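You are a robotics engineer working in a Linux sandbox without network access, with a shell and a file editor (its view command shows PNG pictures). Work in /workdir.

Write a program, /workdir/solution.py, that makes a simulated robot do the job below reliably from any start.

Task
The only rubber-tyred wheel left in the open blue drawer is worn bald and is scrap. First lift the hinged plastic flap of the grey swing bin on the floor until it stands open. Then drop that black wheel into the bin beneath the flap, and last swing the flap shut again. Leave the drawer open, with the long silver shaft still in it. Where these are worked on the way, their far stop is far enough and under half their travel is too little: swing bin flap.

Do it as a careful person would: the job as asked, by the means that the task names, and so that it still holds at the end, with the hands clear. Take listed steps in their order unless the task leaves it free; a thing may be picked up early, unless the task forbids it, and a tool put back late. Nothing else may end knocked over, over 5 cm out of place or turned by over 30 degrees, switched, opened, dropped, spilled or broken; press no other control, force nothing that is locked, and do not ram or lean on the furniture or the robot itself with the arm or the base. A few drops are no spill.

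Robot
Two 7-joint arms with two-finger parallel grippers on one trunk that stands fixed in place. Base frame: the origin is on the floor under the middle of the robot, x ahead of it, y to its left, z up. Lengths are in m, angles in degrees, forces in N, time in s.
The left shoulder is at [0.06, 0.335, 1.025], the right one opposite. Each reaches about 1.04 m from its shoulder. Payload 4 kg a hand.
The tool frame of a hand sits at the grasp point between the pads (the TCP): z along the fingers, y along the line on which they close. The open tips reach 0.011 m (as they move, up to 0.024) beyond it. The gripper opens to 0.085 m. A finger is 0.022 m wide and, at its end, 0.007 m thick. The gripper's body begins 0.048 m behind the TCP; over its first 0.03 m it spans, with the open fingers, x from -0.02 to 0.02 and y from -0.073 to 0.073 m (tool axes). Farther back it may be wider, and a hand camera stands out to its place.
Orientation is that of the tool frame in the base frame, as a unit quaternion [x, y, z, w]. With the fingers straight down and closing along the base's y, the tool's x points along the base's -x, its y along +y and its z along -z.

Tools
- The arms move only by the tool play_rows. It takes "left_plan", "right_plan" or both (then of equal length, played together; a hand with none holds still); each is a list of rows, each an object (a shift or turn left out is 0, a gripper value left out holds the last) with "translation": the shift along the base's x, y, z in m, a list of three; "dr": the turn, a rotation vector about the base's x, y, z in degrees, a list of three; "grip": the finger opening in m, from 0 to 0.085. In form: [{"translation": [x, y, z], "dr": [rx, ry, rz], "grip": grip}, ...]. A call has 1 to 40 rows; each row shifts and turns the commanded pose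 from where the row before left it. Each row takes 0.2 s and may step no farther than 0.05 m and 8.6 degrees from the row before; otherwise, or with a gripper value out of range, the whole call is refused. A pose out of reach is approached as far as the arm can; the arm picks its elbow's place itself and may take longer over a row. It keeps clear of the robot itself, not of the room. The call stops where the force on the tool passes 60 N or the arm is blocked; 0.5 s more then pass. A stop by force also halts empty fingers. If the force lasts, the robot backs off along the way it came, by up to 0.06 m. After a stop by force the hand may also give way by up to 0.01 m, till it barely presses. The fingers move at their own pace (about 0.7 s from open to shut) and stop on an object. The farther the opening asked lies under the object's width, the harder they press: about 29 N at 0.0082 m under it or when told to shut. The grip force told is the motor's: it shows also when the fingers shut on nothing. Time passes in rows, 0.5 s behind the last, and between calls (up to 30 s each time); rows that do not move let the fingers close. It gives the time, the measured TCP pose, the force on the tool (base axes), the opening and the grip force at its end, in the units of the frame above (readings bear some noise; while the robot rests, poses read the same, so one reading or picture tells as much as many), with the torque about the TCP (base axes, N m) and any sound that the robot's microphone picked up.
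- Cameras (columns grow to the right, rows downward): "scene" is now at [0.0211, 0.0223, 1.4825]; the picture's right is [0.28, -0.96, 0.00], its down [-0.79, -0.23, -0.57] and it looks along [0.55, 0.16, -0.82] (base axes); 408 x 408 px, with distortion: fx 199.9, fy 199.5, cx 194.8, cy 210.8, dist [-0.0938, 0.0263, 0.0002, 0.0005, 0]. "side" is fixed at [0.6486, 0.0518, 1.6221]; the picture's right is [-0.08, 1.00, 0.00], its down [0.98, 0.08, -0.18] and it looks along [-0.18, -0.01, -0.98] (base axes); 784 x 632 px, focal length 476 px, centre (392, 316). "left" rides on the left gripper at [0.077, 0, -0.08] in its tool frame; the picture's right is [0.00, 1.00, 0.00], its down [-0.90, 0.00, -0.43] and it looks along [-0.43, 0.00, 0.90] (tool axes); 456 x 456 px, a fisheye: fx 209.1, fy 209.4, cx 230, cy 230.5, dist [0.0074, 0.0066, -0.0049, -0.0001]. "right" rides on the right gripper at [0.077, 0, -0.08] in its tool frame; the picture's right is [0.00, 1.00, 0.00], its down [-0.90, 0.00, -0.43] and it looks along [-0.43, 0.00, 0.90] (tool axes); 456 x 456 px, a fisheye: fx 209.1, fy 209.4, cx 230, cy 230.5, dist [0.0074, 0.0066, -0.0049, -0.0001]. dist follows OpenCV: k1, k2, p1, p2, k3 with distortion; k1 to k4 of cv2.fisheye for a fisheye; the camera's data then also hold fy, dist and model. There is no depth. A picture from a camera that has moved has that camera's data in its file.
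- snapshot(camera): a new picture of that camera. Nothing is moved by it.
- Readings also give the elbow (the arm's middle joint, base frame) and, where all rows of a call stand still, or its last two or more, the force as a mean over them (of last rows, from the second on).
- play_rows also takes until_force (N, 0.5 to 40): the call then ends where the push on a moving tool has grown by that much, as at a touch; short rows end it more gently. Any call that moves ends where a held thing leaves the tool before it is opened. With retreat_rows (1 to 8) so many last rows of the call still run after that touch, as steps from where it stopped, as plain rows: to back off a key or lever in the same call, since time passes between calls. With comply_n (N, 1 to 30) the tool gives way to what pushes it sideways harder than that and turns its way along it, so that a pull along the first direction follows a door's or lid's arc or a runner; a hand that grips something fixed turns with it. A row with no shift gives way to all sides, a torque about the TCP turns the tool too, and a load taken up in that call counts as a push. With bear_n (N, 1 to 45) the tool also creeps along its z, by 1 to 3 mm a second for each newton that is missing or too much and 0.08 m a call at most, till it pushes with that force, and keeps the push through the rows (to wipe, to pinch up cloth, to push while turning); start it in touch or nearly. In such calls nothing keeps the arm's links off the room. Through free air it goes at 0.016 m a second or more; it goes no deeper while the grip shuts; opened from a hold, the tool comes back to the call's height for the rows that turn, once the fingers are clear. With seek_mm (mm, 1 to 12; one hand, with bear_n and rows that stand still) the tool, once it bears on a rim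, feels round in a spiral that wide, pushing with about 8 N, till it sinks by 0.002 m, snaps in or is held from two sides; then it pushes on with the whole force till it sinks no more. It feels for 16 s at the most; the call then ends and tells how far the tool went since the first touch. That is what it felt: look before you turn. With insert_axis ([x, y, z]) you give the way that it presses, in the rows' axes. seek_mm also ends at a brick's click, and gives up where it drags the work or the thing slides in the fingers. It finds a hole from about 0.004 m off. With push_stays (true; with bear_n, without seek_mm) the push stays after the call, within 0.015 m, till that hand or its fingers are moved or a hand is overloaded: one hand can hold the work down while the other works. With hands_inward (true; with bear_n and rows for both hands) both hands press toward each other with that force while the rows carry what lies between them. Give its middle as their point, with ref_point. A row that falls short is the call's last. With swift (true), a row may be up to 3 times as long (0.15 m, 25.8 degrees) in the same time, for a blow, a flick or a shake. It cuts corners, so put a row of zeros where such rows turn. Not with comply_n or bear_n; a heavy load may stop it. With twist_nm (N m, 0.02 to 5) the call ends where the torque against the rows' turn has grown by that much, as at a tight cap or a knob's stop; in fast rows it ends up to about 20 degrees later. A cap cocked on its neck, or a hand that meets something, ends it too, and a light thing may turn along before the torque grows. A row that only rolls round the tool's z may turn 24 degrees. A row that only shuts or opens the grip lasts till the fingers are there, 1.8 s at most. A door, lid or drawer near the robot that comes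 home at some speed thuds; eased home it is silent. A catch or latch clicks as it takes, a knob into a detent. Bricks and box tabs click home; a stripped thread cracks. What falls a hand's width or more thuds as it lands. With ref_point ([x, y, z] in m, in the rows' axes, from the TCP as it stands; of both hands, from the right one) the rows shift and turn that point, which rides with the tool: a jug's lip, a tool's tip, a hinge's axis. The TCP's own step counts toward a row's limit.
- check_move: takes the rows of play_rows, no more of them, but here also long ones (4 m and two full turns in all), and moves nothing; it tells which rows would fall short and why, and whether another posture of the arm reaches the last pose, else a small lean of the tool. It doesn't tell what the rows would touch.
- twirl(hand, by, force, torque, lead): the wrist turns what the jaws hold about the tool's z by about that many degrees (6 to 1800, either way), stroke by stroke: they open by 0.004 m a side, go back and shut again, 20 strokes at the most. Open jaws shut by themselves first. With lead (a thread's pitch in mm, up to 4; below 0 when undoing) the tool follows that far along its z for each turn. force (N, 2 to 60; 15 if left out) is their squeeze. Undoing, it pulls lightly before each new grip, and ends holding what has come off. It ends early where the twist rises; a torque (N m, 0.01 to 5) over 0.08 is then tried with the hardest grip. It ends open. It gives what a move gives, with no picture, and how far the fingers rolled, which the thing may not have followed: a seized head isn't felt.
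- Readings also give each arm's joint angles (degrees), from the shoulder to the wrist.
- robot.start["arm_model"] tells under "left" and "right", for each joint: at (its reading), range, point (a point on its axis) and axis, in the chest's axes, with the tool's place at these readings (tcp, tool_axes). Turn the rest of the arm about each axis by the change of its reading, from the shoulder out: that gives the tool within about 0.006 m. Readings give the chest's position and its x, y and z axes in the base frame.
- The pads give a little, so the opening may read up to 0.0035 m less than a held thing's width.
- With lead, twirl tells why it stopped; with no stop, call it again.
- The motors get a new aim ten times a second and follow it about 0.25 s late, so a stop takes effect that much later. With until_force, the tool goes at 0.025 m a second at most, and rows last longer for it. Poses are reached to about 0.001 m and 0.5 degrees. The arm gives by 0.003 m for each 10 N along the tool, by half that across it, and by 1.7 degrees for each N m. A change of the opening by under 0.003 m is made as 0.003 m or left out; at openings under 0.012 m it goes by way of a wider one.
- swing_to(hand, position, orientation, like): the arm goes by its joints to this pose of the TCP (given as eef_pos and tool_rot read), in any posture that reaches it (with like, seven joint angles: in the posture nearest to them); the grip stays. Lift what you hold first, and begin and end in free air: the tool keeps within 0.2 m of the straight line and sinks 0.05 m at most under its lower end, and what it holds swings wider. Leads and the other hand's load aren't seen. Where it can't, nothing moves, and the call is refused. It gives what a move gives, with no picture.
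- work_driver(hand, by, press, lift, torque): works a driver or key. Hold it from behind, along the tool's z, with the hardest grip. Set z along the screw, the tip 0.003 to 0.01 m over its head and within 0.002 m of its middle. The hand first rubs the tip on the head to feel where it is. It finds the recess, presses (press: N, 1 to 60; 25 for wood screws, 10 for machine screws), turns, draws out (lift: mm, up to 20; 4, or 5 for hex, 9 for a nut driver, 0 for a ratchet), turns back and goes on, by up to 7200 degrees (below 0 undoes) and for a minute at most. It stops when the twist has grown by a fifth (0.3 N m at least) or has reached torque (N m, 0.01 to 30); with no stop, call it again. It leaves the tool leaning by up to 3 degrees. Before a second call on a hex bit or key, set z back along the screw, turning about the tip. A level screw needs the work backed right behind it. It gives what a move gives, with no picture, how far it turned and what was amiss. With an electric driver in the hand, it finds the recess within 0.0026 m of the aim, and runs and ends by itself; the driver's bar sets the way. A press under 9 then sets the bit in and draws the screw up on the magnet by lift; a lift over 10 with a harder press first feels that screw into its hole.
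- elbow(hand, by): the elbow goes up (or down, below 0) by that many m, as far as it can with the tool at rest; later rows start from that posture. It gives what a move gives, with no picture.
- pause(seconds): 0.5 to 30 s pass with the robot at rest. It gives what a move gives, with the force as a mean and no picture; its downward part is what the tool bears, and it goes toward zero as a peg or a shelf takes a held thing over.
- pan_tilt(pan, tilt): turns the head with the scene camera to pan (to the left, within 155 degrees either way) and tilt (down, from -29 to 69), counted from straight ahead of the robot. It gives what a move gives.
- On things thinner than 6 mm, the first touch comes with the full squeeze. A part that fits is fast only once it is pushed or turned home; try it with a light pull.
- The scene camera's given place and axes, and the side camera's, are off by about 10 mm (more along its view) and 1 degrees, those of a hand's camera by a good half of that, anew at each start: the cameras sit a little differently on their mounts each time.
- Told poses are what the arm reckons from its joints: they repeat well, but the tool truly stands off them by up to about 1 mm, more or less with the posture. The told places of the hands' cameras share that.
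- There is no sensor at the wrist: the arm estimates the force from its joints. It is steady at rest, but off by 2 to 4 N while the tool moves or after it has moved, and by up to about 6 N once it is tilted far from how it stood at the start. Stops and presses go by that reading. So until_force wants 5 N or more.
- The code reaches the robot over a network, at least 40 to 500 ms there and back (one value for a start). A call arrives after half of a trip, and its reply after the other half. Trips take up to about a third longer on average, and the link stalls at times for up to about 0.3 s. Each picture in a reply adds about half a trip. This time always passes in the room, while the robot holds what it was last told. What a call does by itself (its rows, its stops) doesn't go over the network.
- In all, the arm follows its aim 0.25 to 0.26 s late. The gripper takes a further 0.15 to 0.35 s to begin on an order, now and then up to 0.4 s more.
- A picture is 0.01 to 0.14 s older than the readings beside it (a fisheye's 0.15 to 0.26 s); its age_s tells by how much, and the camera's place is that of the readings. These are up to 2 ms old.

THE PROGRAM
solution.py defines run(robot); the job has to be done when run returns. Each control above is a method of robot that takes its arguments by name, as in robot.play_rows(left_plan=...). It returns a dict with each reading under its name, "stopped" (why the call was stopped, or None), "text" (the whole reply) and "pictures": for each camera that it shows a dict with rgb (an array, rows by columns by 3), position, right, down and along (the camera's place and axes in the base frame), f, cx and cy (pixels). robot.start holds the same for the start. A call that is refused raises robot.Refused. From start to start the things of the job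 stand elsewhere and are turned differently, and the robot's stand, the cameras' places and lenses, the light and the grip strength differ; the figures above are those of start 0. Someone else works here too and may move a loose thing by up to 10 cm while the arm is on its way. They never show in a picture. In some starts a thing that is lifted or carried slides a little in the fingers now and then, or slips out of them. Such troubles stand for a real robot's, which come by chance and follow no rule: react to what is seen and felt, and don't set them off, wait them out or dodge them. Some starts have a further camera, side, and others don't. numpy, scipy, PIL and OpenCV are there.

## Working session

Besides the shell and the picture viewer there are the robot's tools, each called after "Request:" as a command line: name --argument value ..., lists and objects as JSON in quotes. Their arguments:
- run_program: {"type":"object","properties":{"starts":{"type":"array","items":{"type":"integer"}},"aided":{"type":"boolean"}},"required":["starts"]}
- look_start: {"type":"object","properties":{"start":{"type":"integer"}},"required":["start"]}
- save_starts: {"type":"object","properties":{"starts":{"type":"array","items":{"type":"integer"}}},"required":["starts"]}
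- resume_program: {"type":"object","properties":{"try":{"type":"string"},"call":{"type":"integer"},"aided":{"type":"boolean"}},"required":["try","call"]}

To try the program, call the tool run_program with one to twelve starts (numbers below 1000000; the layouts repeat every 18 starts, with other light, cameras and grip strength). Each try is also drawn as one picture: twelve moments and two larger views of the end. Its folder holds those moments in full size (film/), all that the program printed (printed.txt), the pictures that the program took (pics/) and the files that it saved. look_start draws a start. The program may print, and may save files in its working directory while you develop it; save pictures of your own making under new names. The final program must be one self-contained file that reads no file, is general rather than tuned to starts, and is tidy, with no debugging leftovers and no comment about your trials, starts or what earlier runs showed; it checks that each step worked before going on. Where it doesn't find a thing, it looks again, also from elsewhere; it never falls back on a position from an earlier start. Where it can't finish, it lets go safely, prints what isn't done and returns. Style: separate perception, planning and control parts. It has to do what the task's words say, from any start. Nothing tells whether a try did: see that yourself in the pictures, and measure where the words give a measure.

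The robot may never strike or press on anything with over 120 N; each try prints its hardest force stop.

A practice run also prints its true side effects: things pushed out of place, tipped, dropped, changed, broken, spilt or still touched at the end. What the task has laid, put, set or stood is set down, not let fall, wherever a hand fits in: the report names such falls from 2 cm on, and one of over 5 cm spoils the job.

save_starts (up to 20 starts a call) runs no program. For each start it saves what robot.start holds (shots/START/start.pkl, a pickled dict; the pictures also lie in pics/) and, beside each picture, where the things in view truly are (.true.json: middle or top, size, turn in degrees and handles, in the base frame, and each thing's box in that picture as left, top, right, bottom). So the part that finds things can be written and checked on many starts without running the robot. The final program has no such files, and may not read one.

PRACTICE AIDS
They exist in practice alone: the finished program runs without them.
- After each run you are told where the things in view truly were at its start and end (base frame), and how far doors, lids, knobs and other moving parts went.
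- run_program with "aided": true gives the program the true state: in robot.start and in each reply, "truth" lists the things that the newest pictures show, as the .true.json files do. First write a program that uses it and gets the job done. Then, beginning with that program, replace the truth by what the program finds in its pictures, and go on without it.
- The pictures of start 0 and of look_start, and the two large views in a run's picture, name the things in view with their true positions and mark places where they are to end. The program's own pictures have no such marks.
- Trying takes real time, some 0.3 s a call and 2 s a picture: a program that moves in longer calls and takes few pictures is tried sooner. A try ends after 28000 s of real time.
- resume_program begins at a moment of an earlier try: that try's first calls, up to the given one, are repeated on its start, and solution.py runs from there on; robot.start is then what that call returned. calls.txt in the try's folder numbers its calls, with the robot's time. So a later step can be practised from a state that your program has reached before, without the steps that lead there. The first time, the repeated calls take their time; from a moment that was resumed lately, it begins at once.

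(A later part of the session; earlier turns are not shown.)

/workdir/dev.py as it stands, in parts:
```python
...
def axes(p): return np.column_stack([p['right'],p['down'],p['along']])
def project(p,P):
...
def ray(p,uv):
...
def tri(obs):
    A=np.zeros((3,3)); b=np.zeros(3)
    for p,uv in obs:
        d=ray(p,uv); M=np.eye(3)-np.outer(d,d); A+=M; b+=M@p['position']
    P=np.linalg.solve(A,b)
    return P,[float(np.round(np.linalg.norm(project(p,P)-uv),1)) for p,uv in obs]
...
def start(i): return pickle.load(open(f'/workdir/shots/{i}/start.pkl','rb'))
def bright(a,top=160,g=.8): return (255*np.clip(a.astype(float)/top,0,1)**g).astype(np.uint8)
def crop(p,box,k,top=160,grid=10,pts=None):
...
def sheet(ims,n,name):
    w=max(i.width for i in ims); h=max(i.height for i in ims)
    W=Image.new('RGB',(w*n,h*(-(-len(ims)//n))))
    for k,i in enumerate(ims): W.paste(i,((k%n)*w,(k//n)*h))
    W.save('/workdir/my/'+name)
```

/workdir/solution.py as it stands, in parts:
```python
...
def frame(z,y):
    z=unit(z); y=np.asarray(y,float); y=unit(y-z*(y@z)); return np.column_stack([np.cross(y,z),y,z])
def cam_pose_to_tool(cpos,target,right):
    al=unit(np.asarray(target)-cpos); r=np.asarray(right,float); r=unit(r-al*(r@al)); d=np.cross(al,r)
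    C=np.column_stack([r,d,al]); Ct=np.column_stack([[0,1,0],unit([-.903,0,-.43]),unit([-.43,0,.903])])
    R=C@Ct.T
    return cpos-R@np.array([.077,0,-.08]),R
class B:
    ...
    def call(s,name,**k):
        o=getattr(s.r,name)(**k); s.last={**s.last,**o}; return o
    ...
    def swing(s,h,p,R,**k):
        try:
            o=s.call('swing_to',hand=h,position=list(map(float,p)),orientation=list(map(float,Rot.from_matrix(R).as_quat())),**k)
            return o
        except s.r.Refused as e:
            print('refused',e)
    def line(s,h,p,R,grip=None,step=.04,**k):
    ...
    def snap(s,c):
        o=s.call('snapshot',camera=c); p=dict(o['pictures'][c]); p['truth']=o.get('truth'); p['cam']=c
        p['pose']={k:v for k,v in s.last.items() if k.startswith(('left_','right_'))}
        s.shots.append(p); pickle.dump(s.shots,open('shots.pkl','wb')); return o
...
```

View /workdir/my/a.png

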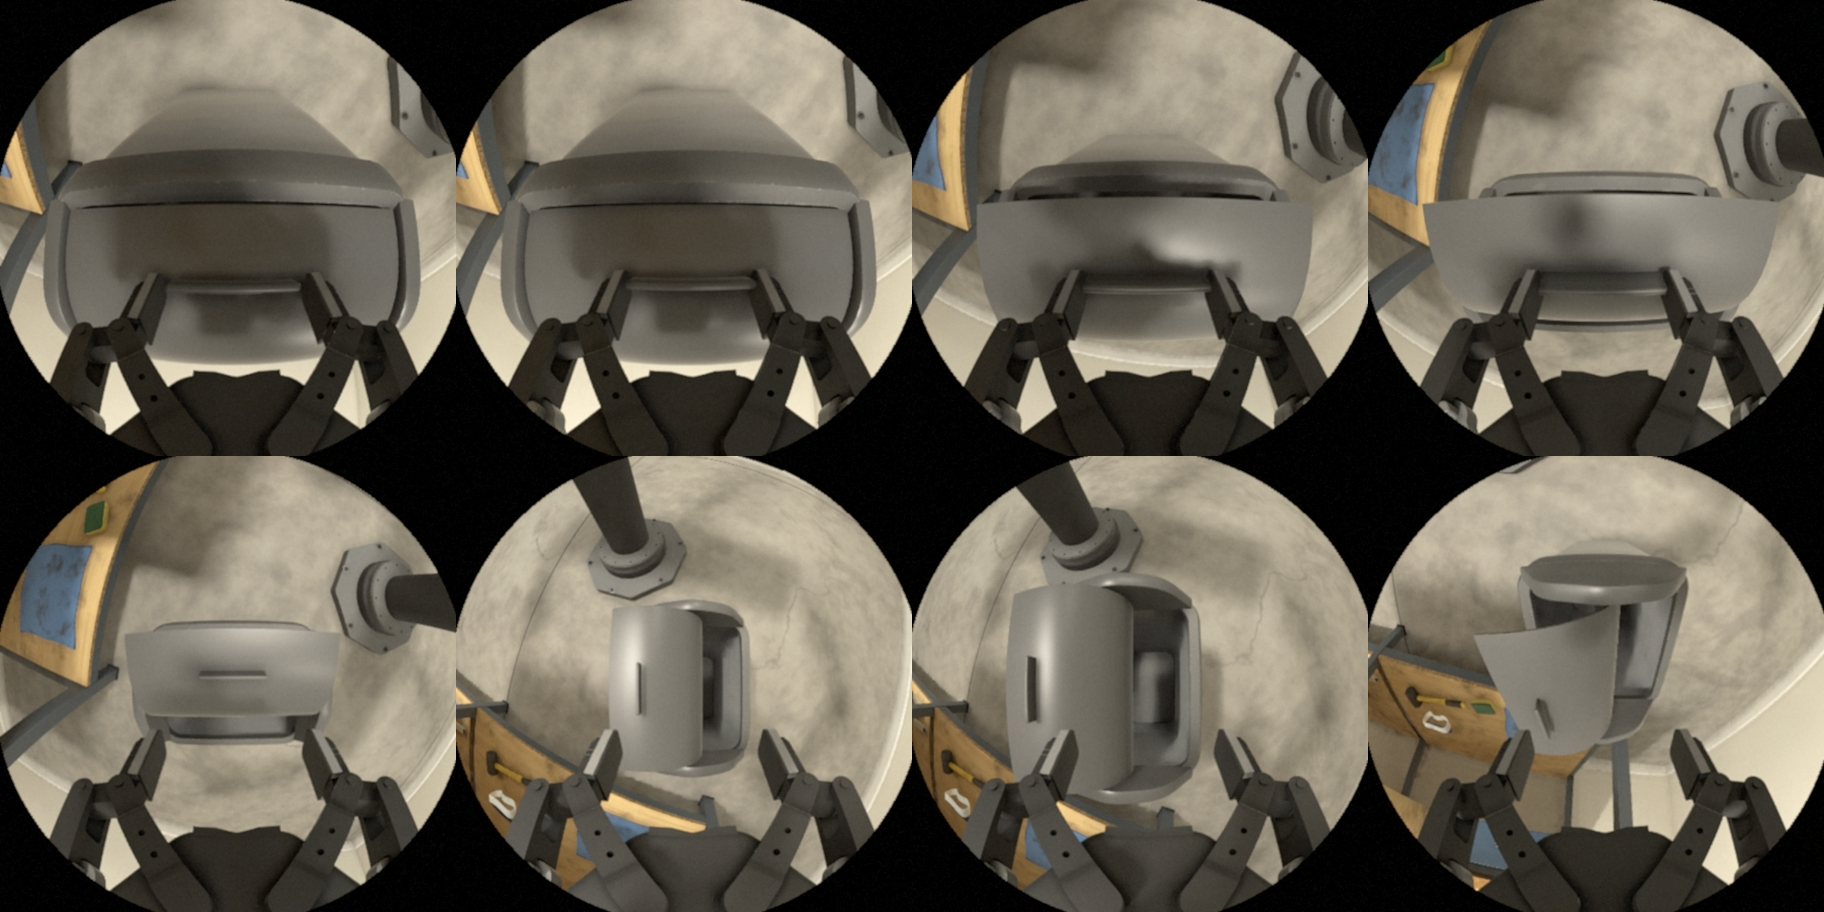

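View /workdir/my/b.png

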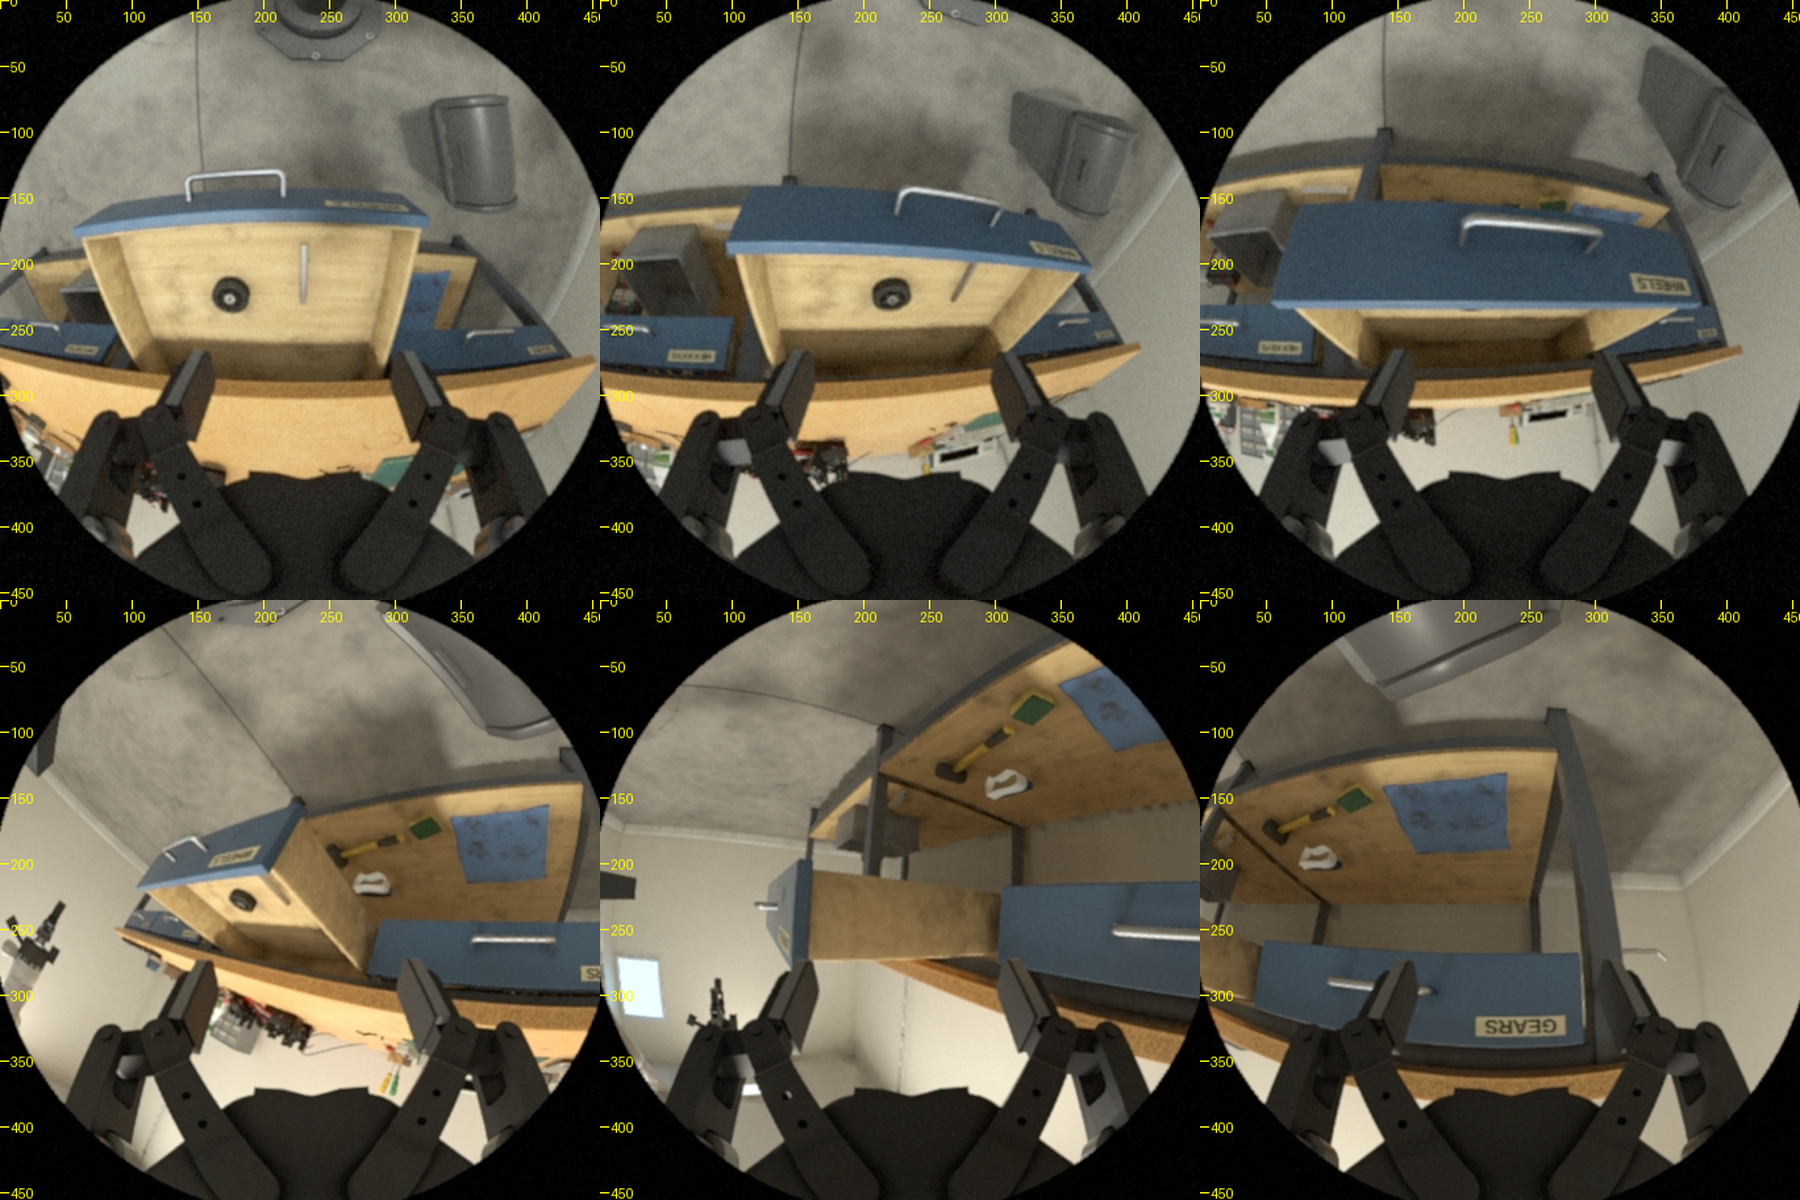

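```bash
cd /workdir; python3 -c "
from dev import *
np.set_printoptions(precision=3,suppress=True)
S=pickle.load(open('runs/004_start0/shots.pkl','rb'))
def t(n,o):
    P,e=tri([(S[i],((u%600)/600*456-.5,(v%600)/600*456-.5)) for i,(u,v) in o.items()]); print(n,P,e)
t('front top R',{0:(75,230),1:(728,243),2:(1273,302),3:(137,886)})
t('front top L',{0:(428,216),1:(1090,267),2:(1700,305),3:(265,866)})
t('front bot R',{0:(120,193),1:(738,186),2:(1300,207)})
t('front bot L',{0:(405,193),1:(1033,211),2:(1665,216),3:(300,803),4:(800,860)})
t('bench corner',{0:(596,359),1:(1140,346),2:(1742,350)})
t('side top L at front',{0:(419,229),1:(1070,273),2:(1668,311),3:(270,872),4:(808,960)})
t('side top R at front',{0:(85,240),1:(738,256),2:(1297,309)})
t('side bottom L at front',{3:(301,817),4:(812,871)})
t('gears handle R',{0:(467,336),3:(473,940),4:(1113,931),5:(1330,982)})
t('gears handle L',{0:(514,332),3:(554,940),5:(1432,991)})
t('gears bot R',{3:(377,921),4:(1002,886),5:(1266,941)})
t('gears top L',{0:(570,358),5:(1584,1043),1:(1114,340)})
t('leg foot',{0:(458,238),3:(563,748),5:(1557,709)})
t('handle R',{0:(187,178),1:(901,190),2:(1465,221)})
t('handle L',{0:(283,173),1:(1000,206),2:(1598,228)})
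t('shelf corner',{3:(582,784),5:(1556,750),0:(476,258)})
# bench front edge from side cams
for i in (0,5,7,8,12,14,17):
    s=start(i); print(i,s['pictures']['side']['position'],s['head pan, tilt'],s['pictures']['scene']['position'],s['pictures']['scene']['f'],s['pictures']['scene']['rgb'].shape,s['pictures']['left']['f'],s['pictures']['left']['rgb'].shape)
p=S[0]
for (u,v) in ((100,378),(300,382),(500,372),(100,392),(300,396),(500,386)):
    d=ray(p,(u*.76-.5,v*.76-.5)); print([ (p['position']+d*(z-p['position'][2])/d[2])[[0,2]] for z in (.80,.83,.86)])
p=S[2]
for (u,v) in ((280,381),(280,396)):
    d=ray(p,(u*.76-.5,v*.76-.5)); print([ (p['position']+d*(x-p['position'][0])/d[0])[[0,2]] for x in (.85,.9)])
"
```

```text
front top R [ 0.598 -0.399  0.782] [1.0, 0.5, 1.4, 0.5]
front top L [0.602 0.11  0.784] [2.8, 1.1, 2.2, 2.1]
front bot R [ 0.587 -0.4    0.668] [8.8, 11.0, 5.5]
front bot L [0.602 0.097 0.65 ] [11.6, 12.1, 5.7, 3.4, 13.1]
bench corner [0.874 0.726 0.844] [0.8, 0.4, 0.6]
side top L at front [0.627 0.09  0.777] [8.7, 2.9, 9.2, 3.6, 5.1]
side top R at front [ 0.618 -0.387  0.781] [1.3, 3.9, 3.6]
side bottom L at front [0.613 0.112 0.682] [0.2, 0.3]
gears handle R [0.875 0.317 0.721] [2.1, 1.4, 2.8, 2.5]
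gears handle L [0.872 0.463 0.718] [1.2, 1.2, 3.9]
gears bot R [0.923 0.11  0.662] [1.6, 0.5, 1.7]
gears top L [0.915 0.659 0.787] [3.7, 1.8, 3.1]
leg foot [ 0.935  0.705 -0.039] [1.4, 1.9, 1.2]
handle R [ 0.562 -0.214  0.723] [1.2, 1.4, 0.5]
handle L [ 0.564 -0.076  0.718] [0.5, 1.3, 1.2]
shelf corner [0.934 0.677 0.192] [0.6, 0.9, 0.3]
0 [0.649 0.052 1.622] [16.1, 55.3] [0.021 0.022 1.482] 199.9 (408, 408, 3) 209.1 (456, 456, 3)
5 [0.796 0.283 1.617] [20.7, 53.3] [0.021 0.029 1.486] 214.5 (408, 408, 3) 209.1 (456, 456, 3)
7 [0.891 0.205 1.908] [6.8, 64.2] [0.012 0.008 1.471] 242.1 (408, 408, 3) 209.1 (456, 456, 3)
8 [0.722 0.152 1.619] [7.8, 56.9] [0.022 0.011 1.48 ] 233.5 (408, 408, 3) 209.1 (456, 456, 3)
12 [0.847 0.256 1.522] [14.0, 64.1] [0.01  0.017 1.471] 182.6 (408, 408, 3) 209.1 (456, 456, 3)
14 [0.359 0.166 1.627] [21.5, 53.4] [0.021 0.03  1.485] 204.3 (408, 408, 3) 209.1 (456, 456, 3)
17 [0.428 0.008 1.662] [5.8, 51.4] [0.029 0.009 1.488] 192.9 (408, 408, 3) 209.1 (456, 456, 3)
[array([0.934, 0.8  ]), array([0.891, 0.83 ]), array([0.848, 0.86 ])]
[array([0.896, 0.8  ]), array([0.857, 0.83 ]), array([0.817, 0.86 ])]
[array([0.908, 0.8  ]), array([0.867, 0.83 ]), array([0.826, 0.86 ])]
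[array([0.996, 0.8  ]), array([0.947, 0.83 ]), array([0.897, 0.86 ])]
[array([0.941, 0.8  ]), array([0.897, 0.83 ]), array([0.853, 0.86 ])]
[array([0.964, 0.8  ]), array([0.918, 0.83 ]), array([0.872, 0.86 ])]
[array([0.85 , 0.826]), array([0.9 , 0.82])]
[array([0.85 , 0.852]), array([0.9  , 0.849])]
```

```bash
cd /workdir; cat util.txt > solution.py; cat >> solution.py <<'EOF'
def brief(o,h):
    print(round(o['t'],1),o['stopped'],o[h+'_eef_pos'],o[h+'_tool_rot'],o[h+'_opening'],o[h+'_joint angles'],[l for l in o['text'].split('\n') if ':' not in l or 'reach' in l or 'swing' in l])
def run(robot):
    b=B(robot)
    p=np.array([.45,-.02,.93])
    cp,R=cam_pose_to_tool(np.array([.45,.25,1.02]),p+[0,0,.09],[1,0,0]); print(cp,R[:,2])
    o=b.swing('left',cp,R)
    if o is None:
        cp,R=cam_pose_to_tool(np.array([.45,.25,1.02]),p+[0,0,.09],[-1,0,0]); o=b.swing('left',cp,R)
    brief(o,'left')
    for y in ([0,1,0],[1,0,0]):
        o=b.swing('right',p,frame([0,0,-1],y)); brief(o,'right')
        for g in (.085,0):
            o=b.call('play_rows',right_plan=[{'grip':g}]); brief(o,'right'); b.snap('left')
    o=b.call('pan_tilt',pan=0,tilt=69); b.snap('scene')
    o=b.call('pan_tilt',pan=60,tilt=45); b.snap('scene')
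    print(robot.check_move(right_plan=[{'translation':[.5,0,0]}]))
    print(robot.check_move(right_plan=[{'translation':[.05,0,0]}]))
EOF
```

```text
(no output)
```

Request:
run_program --starts '[7]' --aided true

```text
start 7: the program ran to its end; ended at 22 s after 17 calls; force stops 0; side effects: none; picture: runs/005_start7/film.png
truly, at the start (base frame, m): swing bin flap middle [0.501, 0.225, 0.456], turned to 0.0 degrees (shut 0.0, open -62.0); bald wheel middle [0.724, -0.309, 0.702], turned -101.0 degrees; swing bin middle [0.5, 0.223, 0.249], turned 160.0 degrees; hex shaft middle [0.74, -0.045, 0.695], turned -90.0 degrees; wheel drawer middle [0.805, -0.145, 0.71], slid to 0.3 (shut 0.0, open 0.4)
truly, at the end (base frame, m): swing bin flap middle [0.501, 0.225, 0.456], turned to 0.0 degrees (shut 0.0, open -62.0); bald wheel middle [0.724, -0.309, 0.702], turned -101.0 degrees; swing bin middle [0.5, 0.223, 0.249], turned 160.0 degrees; hex shaft middle [0.74, -0.045, 0.695], turned -90.0 degrees; wheel drawer middle [0.805, -0.145, 0.71], slid to 0.3 (shut 0.0, open 0.4)
truly, parts that move: swing bin flap turns from 0 (shut) to -62 (open) degrees: 0 at the start, 0 to 0 on the way, 0 at the end; wheel drawer slides from 0 (shut) to 400 (open) mm: 300 at the start, 300 to 300 on the way, 300 at the end
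 63.1, 134.0] []
13.7 None [0.4499, -0.0195, 0.9303] [0.706, 0.708, -0.001, -0.001] 0.0 [63.0, 35.2, 40.7, 87.0, -24.1, 66.9, 72.3] []
15.6 None [0.45, -0.0196, 0.9301] [0.706, 0.708, -0.001, -0.001] 0.0847 [62.9, 35.2, 40.6, 87.0, -24.1, 66.9, 72.3] []
17.9 None [0.45, -0.0196, 0.9301] [0.706, 0.708, -0.001, -0.001] 0.0 [62.9, 35.2, 40.6, 87.0, -24.1, 66.9, 72.3] []
{'stopped': None, 'text': 'right hand would fall short: row 1 (row 1: joint 4 at its end (1 is at the shoulder); short by 0.257 m and 0.0 degrees; no clear posture reaches the last pose from here)', 'right hand would fall short': 'row 1 (row 1: joint 4 at its end (1 is at the shoulder); short by 0.257 m and 0.0 degrees; no clear posture reaches the last pose from here)', 'truth': [{'name': 'swing bin flap', 'centre': [0.501, 0.225, 0.456], 'handles': [[0.532, 0.312, 0.451]], 'moves': 'turns', 'axis': [-0.94, 0.34, 0.0], 'pivot': [0.5, 0.223, 0.484], 'now': 0.0, 'shut_open': [0.0, -62.0]}, {'name': 'bald wheel', 'centre': [0.724, -0.309, 0.702], 'size': [0.07, 0.07, 0.027], 'yaw': -101.0, 'tilt': 0, 'foot_top_z': [0.689, 0.715]}, {'name': 'swing bin', 'centre': [0.5, 0.223, 0.249], 'size': [0.32, 0.26, 0.497], 'yaw': 160.0, 'tilt': 0, 'foot_top_z': [0.0, 0.497]}, {'name': 'hex shaft', 'centre': [0.74, -0.045, 0.695], 'size': [0.013, 0.015, 0.12], 'yaw': -90.0, 'tilt': 90, 'foot_top_z': [0.689, 0.702]}, {'name': 'wheel drawer', 'centre': [0.805, -0.145, 0.71], 'handles': [[0.557, -0.145, 0.724]], 'moves': 'slides', 'axis': [-1.0, 0.0, 0.0], 'now': 0.3, 'shut_open': [0.0, 0.4]}], 'pictures': {}}
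{'stopped': None, 'text': 'every row is in reach', 'every row is in reach': '', 'truth': [{'name': 'swing bin flap', 'centre': [0.501, 0.225, 0.456], 'handles': [[0.532, 0.312, 0.451]], 'moves': 'turns', 'axis': [-0.94, 0.34, 0.0], 'pivot': [0.5, 0.223, 0.484], 'now': 0.0, 'shut_open': [0.0, -62.0]}, {'name': 'bald wheel', 'centre': [0.724, -0.309, 0.702], 'size': [0.07, 0.07, 0.027], 'yaw': -101.0, 'tilt': 0, 'foot_top_z': [0.689, 0.715]}, {'name': 'swing bin', 'centre': [0.5, 0.223, 0.249], 'size': [0.32, 0.26, 0.497], 'yaw': 160.0, 'tilt': 0, 'foot_top_z': [0.0, 0.497]}, {'name': 'hex shaft', 'centre': [0.74, -0.045, 0.695], 'size': [0.013, 0.015, 0.12], 'yaw': -90.0, 'tilt': 90, 'foot_top_z': [0.689, 0.702]}, {'name': 'wheel drawer', 'centre': [0.805, -0.145, 0.71], 'handles': [[0.557, -0.145, 0.724]], 'moves': 'slides', 'axis': [-1.0, 0.0, 0.0], 'now': 0.3, 'shut_open': [0.0, 0.4]}], 'pictures': {}}
```

```bash
cd /workdir; cat runs/005_start7/calls.txt | head -8; head -4 runs/005_start7/printed.txt | cut -c1-200; python3 -c "
from dev import *
from scipy.spatial.transform import Rotation as Rot
S=pickle.load(open('runs/005_start7/shots.pkl','rb')); print(len(S))
ims=[]
for k,p in enumerate(S[:4]):
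    R=Rot.from_quat(p['pose']['right_tool_rot']).as_matrix(); t=np.array(p['pose']['right_eef_pos'])
    a=R[:,0] if k<2 else R[:,1]
    u,v=np.meshgrid(np.linspace(-.12,.12,481),np.linspace(-.32,.04,721))
    uv=project(p,t+u[...,None]*a+v[...,None]*R[:,2]).astype(np.float32)
    im=Image.fromarray(cv2.remap(bright(p['rgb'],255,.6),uv[...,0],uv[...,1],cv2.INTER_CUBIC)); d=ImageDraw.Draw(im,'RGBA')
    for x in range(-120,121,20): d.line([240+2*x,0,240+2*x,720],fill=(255,0,0,50)); d.text((240+2*x-8,0),str(x),fill=(0,0,255))
    for z in range(-320,41,20): d.line([0,640+2*z,480,640+2*z],fill=(255,0,0,50)); d.text((0,640+2*z-5),str(z),fill=(0,0,255))
    ims.append(im)
sheet(ims,4,'a.png')
"
```

```text
1 5.4 s swing_to
2 6.6 s swing_to
3 7.4 s play_rows
4 7.6 s snapshot
5 9.5 s play_rows
6 9.7 s snapshot
7 13.7 s swing_to
8 15.6 s play_rows
[0.45       0.14466627 1.05512557] [ 0.         -0.90286052 -0.42993358]
5.4 None [0.4505, 0.1445, 1.0547] [0.598, 0.599, -0.378, 0.376] 0.0851 [-35.8, 28.4, -30.9, 108.6, -54.2, 69.8, -52.5] []
6.6 None [0.4504, -0.0194, 0.93] [0.0, 1.0, -0.001, 0.001] 0.0851 [29.0, 32.5, -15.1, 85.5, 9.2, 63.2, 133.9] []
7.4 None [0.45, -0.0198, 0.93] [0.0, 1.0, 0.0, 0.001] 0.0851 [28.9, 32.4, -15.2, 85.7, 9.1, 63.1, 134.0] []
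6
```

View /workdir/my/a.png

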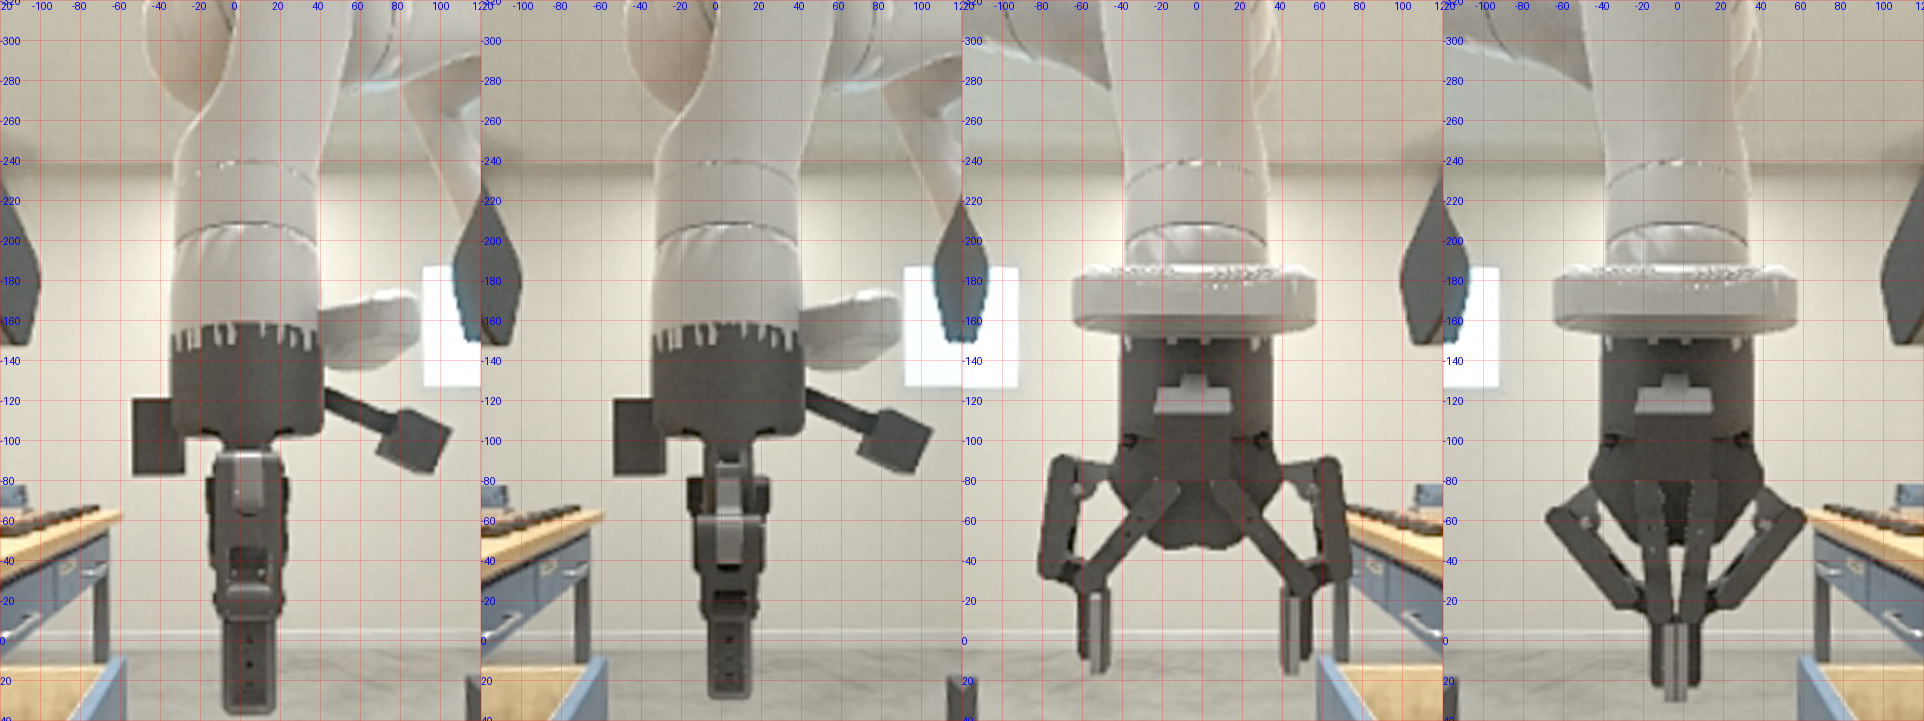

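```bash
cd /workdir; cat > shapefit.py <<'EOF'
from dev import *
from scipy.spatial.transform import Rotation as Rot
from scipy.optimize import least_squares
from scipy.ndimage import map_coordinates, gaussian_filter
np.set_printoptions(precision=4,suppress=True,linewidth=160)
S=pickle.load(open('runs/002_start0/shots.pkl','rb'))[:7]
S4=pickle.load(open('runs/004_start0/shots.pkl','rb'))
views=[(p,0.,0) for p in S]+[(S4[6],0.,0),(S4[7],0.,0)]+[(S4[i],-57.6,1) for i in (16,17,18,19)]
names='Lf Wf zf ze qf La Lo za Wa zb qa Wr zr Lt Yt zt x y yaw x2 y2 yaw2 t0 t1 t2 r0 r1 r2'.split()
x0=np.array([.135,.103,.488,.425,0,.139,.157,.497,.108,.43,0,.127,.412,.037,-.096,.456,.491,.447,.356,.49,.451,.356,0,0,0,0,0,0.])
def model(x,th,k):
    g=dict(zip(names,x)); E=[]
    s=np.linspace(-.95,.95,21); l=np.linspace(-.9,.9,15)
    def fl(P):
        c,sn=np.cos(np.radians(th)),np.sin(np.radians(th)); P=P.copy(); Y,Z=P[:,1].copy(),P[:,2]-.484
        P[:,1]=Y*c-Z*sn; P[:,2]=.484+Y*sn+Z*c; return P
    pf=lambda s:g['zf']-(g['zf']-g['ze'])*((1-g['qf'])*s*s+g['qf']*s**4)
    pa=lambda s:g['za']-(g['za']-g['zb'])*((1-g['qa'])*s*s+g['qa']*s**4)
    for e in (-1,1):
        sf=s if th==0 else s[s<0]
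        E.append((fl(np.column_stack([0*sf+e*g['Lf'],sf*g['Wf'],pf(sf)])),e if th==0 else 0))
        E.append((np.column_stack([0*s+e*g['La'],s*g['Wa'],pa(s)]),-e))
        E.append((np.column_stack([0*s+e*g['Lo'],.6*s*g['Wa'],pa(.6*s)]),0))
        if th==0 or e<0: E.append((fl(np.column_stack([l*g['Lf'],0*l+e*g['Wf'],0*l+g['ze']])),0))
        E.append((np.column_stack([l*.115,0*l+e*g['Wr'],0*l+g['zr']]),0))
    E.append((fl(np.column_stack([l*g['Lt'],0*l+g['Yt'],0*l+g['zt']])),0))
    P=np.vstack([e[0] for e in E]); T=np.vstack([np.gradient(e[0],axis=0) for e in E]); pol=np.concatenate([[e[1]]*len(e[0]) for e in E])
    bx,by,yaw=x[16+3*k:19+3*k]; R=Rot.from_rotvec([0,0,yaw]).as_matrix()
    return P@R.T+[bx,by,0],T@R.T,pol,P
def cam(p,x):
    A=axes(p); B=A@Rot.from_rotvec(x[-3:]).as_matrix()
    return {**p,'position':p['position']+A@x[-6:-3],'right':B[:,0],'down':B[:,1],'along':B[:,2]}
def visible(p,x,th,k,Pl):
    g=dict(zip(names,x)); bx,by,yaw=x[16+3*k:19+3*k]; c=(p['position']-[bx,by,0])@Rot.from_rotvec([0,0,yaw]).as_matrix()
    d=c-Pl; d/=np.linalg.norm(d,axis=1)[:,None]; Q=Pl[:,None]+d[:,None]*np.arange(.004,.25,.004)[None,:,None]
    X,Y,Z=np.abs(Q[...,0]),Q[...,1],Q[...,2]
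    arch=(X>g['La'])&(X<g['Lo'])&(Z<g['za']-(g['za']-g['zb'])*(Y/g['Wa'])**2-.001)&(abs(Y)<g['Wa'])
    cs,sn=np.cos(np.radians(-th)),np.sin(np.radians(-th)); Y2=Y*cs-(Z-.484)*sn; Z2=.484+Y*sn+(Z-.484)*cs
    h=g['zf']-(g['zf']-g['ze'])*(Y2/g['Wf'])**2-.001
    flap=(X<g['Lf']-.001)&(abs(Y2)<g['Wf'])&(Z2<h)&(Z2>h-.01)
    return ~(arch|flap).any(1)
def match(p,P,T,pol,R):
    I=gaussian_filter(np.log(p['rgb'].astype(float).mean(2)+8),.6)
    uv=project(p,P); t=project(p,P+T*.01)-uv; t/=np.linalg.norm(t,axis=1)[:,None]; n=np.column_stack([-t[:,1],t[:,0]])
    o=np.arange(-R-1,R+1.01,.25); q=uv[:,None,None]+n[:,None,None]*o[None,:,None,None]+t[:,None,None]*np.arange(-2,3)[None,None,:,None]
    pr=map_coordinates(I,[q[...,1],q[...,0]],order=1).mean(2); gr=(pr[:,4:]-pr[:,:-4]); o=o[2:-2]
    gr=np.where(pol[:,None]==0,abs(gr),gr*pol[:,None]*SG)
    j=(gr*np.exp(-.5*(o/R)**2)).argmax(1); st=gr[np.arange(len(j)),j]
    ok=(abs(o[j])<R)&(st>.02)&(np.linalg.norm(uv-230,axis=1)<215)&~((uv[:,1]>268)&(abs(uv[:,0]-230)>60))&(uv[:,1]<360)
    return uv+n*o[j][:,None],n,ok
SG=-1
x=x0.copy()
for it,R in enumerate((6,5,4,3,3,2.5,2,2)):
    M=[]
    for p,th,k in views:
        P,T,pol,Pl=model(x,th,k); c=cam(p,x); m,n,ok=match(c,P,T,pol,R); M.append((m,n,ok&visible(c,x,th,k,Pl)))
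    def res(x):
        r=[((project(cam(p,x),model(x,th,k)[0])-m)*n).sum(1)[ok] for (p,th,k),(m,n,ok) in zip(views,M)]
        return np.concatenate(r+[x[-6:-3]/.005,x[-3:]/.01,(x[:16]-x0[:16])/np.array([.01]*4+[.5]+[.01]*5+[.5]+[.01]*5),[(x[7]-.497)/.0002]])
    o=least_squares(res,x,loss='cauchy',f_scale=.7,x_scale=.001); x=o.x; print(R,np.median(abs(o.fun)),len(o.fun))
print({n:round(float(v),4) for n,v in zip(names,x)})
ims=[]
for i in (2,3,5,7,11,12):
    p,th,k=views[i]; P,T,pol,Pl=model(x,th,k); c=cam(p,x); ims.append(crop(c,(70,50,400,360),2,150,0,P[visible(c,x,th,k,Pl)]))
sheet(ims,3,'a.png')
EOF
python3 shapefit.py
```

```text
6 0.5326905896071488 1281
5 0.4494824364960175 1500
4 0.42944291174174865 1503
3 0.38178976200634807 1540
3 0.401134887456865 1539
2.5 0.3102137500991309 1549
2 0.27590079026213343 1543
2 0.2668031390034452 1540
{'Lf': 0.1313, 'Wf': 0.1093, 'zf': 0.4897, 'ze': 0.3994, 'qf': 0.3707, 'La': 0.1352, 'Lo': 0.1556, 'za': 0.4949, 'Wa': 0.107, 'zb': 0.4142, 'qa': 0.4718, 'Wr': 0.1277, 'zr': 0.3982, 'Lt': 0.037, 'Yt': -0.0977, 'zt': 0.4571, 'x': 0.4924, 'y': 0.4471, 'yaw': 0.3403, 'x2': 0.4898, 'y2': 0.4511, 'yaw2': 0.3428, 't0': 0.0004, 't1': -0.0035, 't2': -0.0069, 'r0': -0.0044, 'r1': -0.0105, 'r2': 0.0136}
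```

View /workdir/my/a.png

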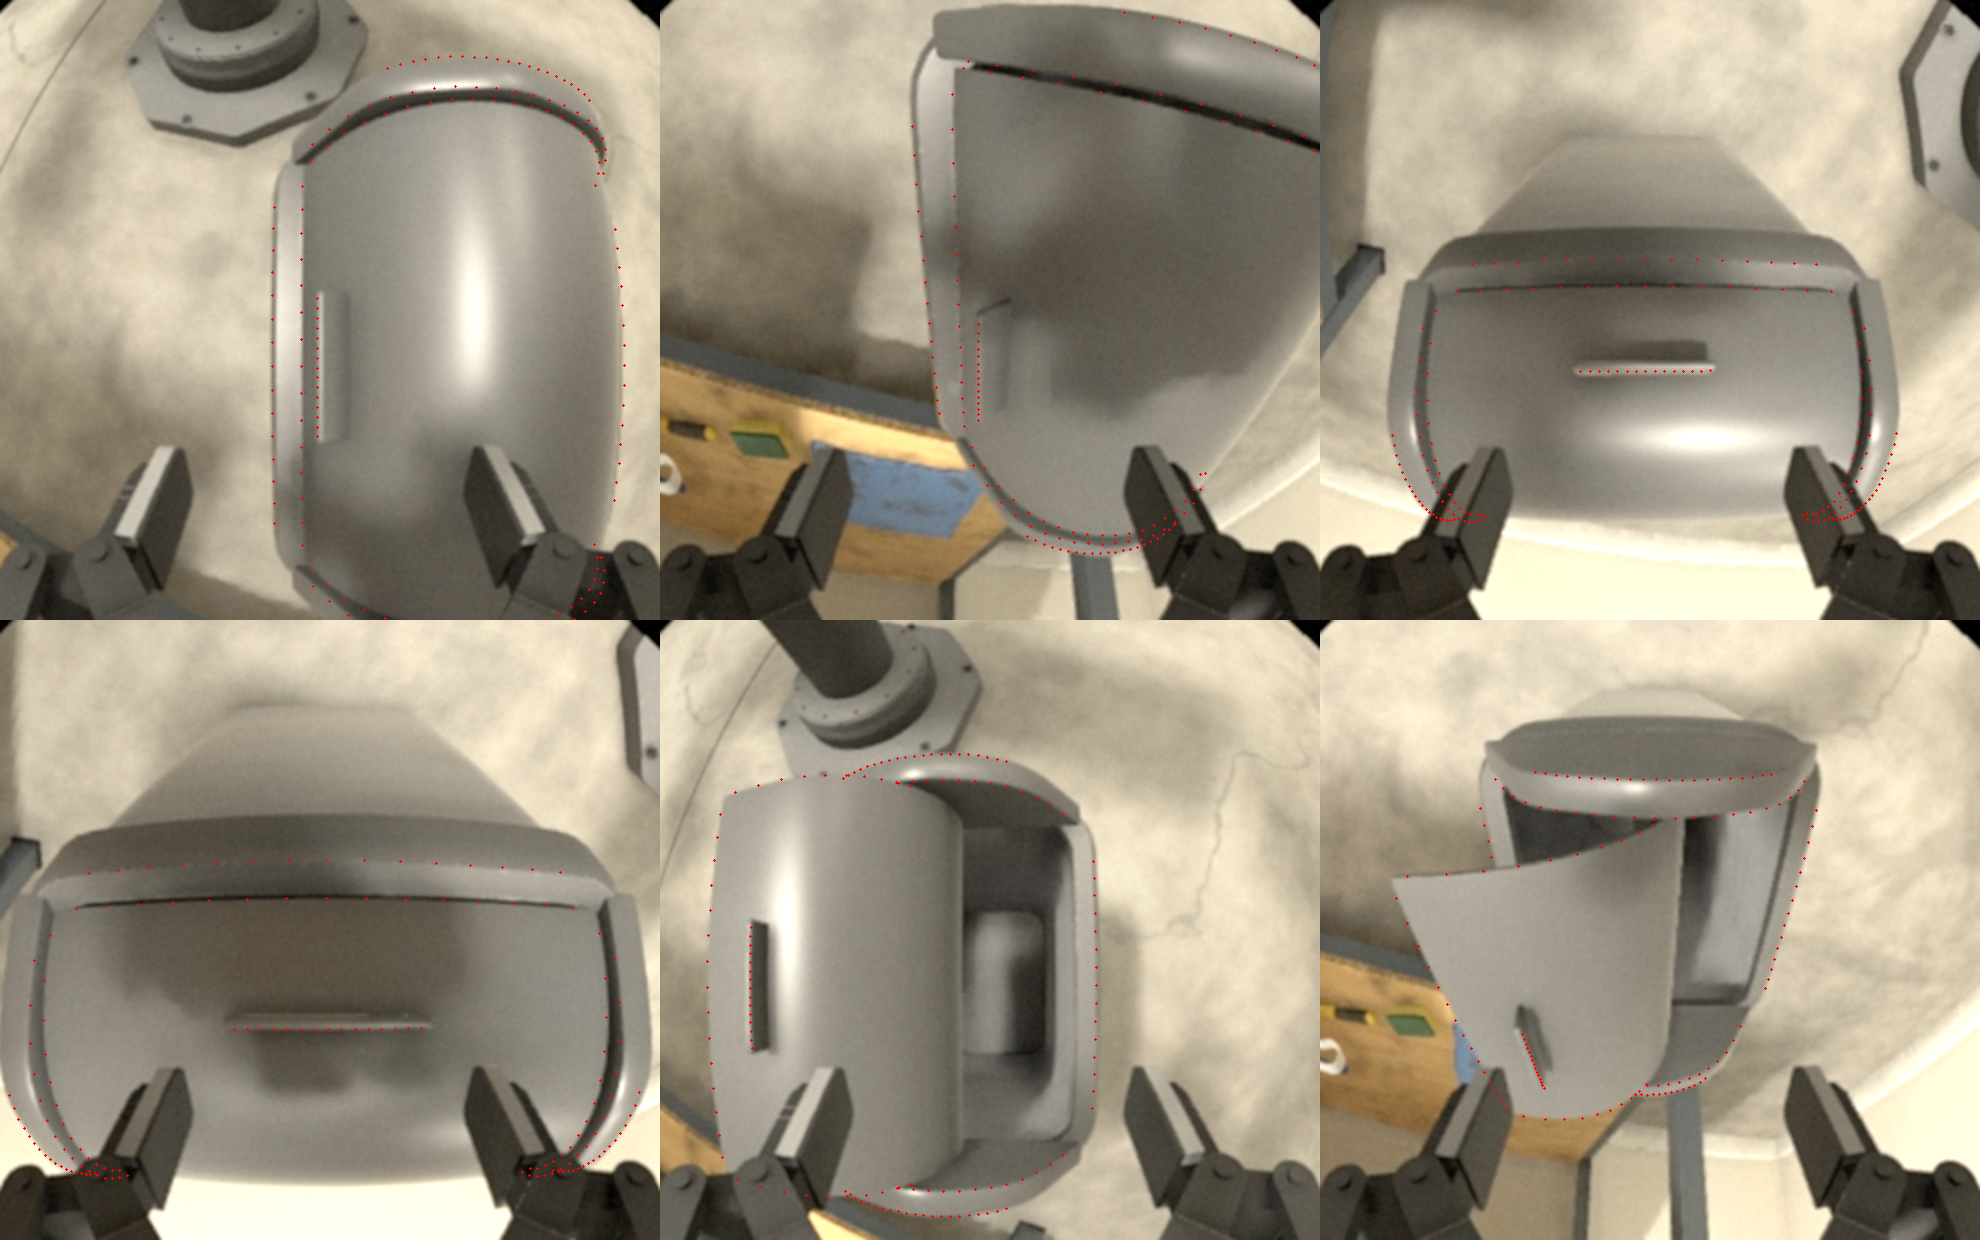

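```bash
cd /workdir; python3 -c "
from dev import *
np.set_printoptions(precision=3,suppress=True)
p=start(0)['pictures']['side']
def at(p,uv,z):
    d=ray(p,uv); return p['position']+d*(z-p['position'][2])/d[2]
for uv in ((172,33),(155,135),(624,163),(622,48),(395,52)): print(uv,at(p,uv,.897))
p=start(0)['pictures']['left']
for uv in ((412,200),(405,120),(410,260)): print('wall',at(p,uv,0))
ims=[]
for i in range(0,18,2):
  for h in ('left','right'):
    ims.append(crop(start(i)['pictures'][h],(110,260,350,340),2,170,20))
sheet(ims,4,'a.png')
"
```

```text
(172, 33) [ 0.05  -0.379  0.897]
(155, 135) [ 0.244 -0.376  0.897]
(624, 163) [0.232 0.401 0.897]
(622, 48) [0.018 0.399 0.897]
(395, 52) [0.057 0.01  0.897]
wall [0.558 1.762 0.   ]
wall [0.04  1.565 0.   ]
wall [1.069 1.994 0.   ]
```

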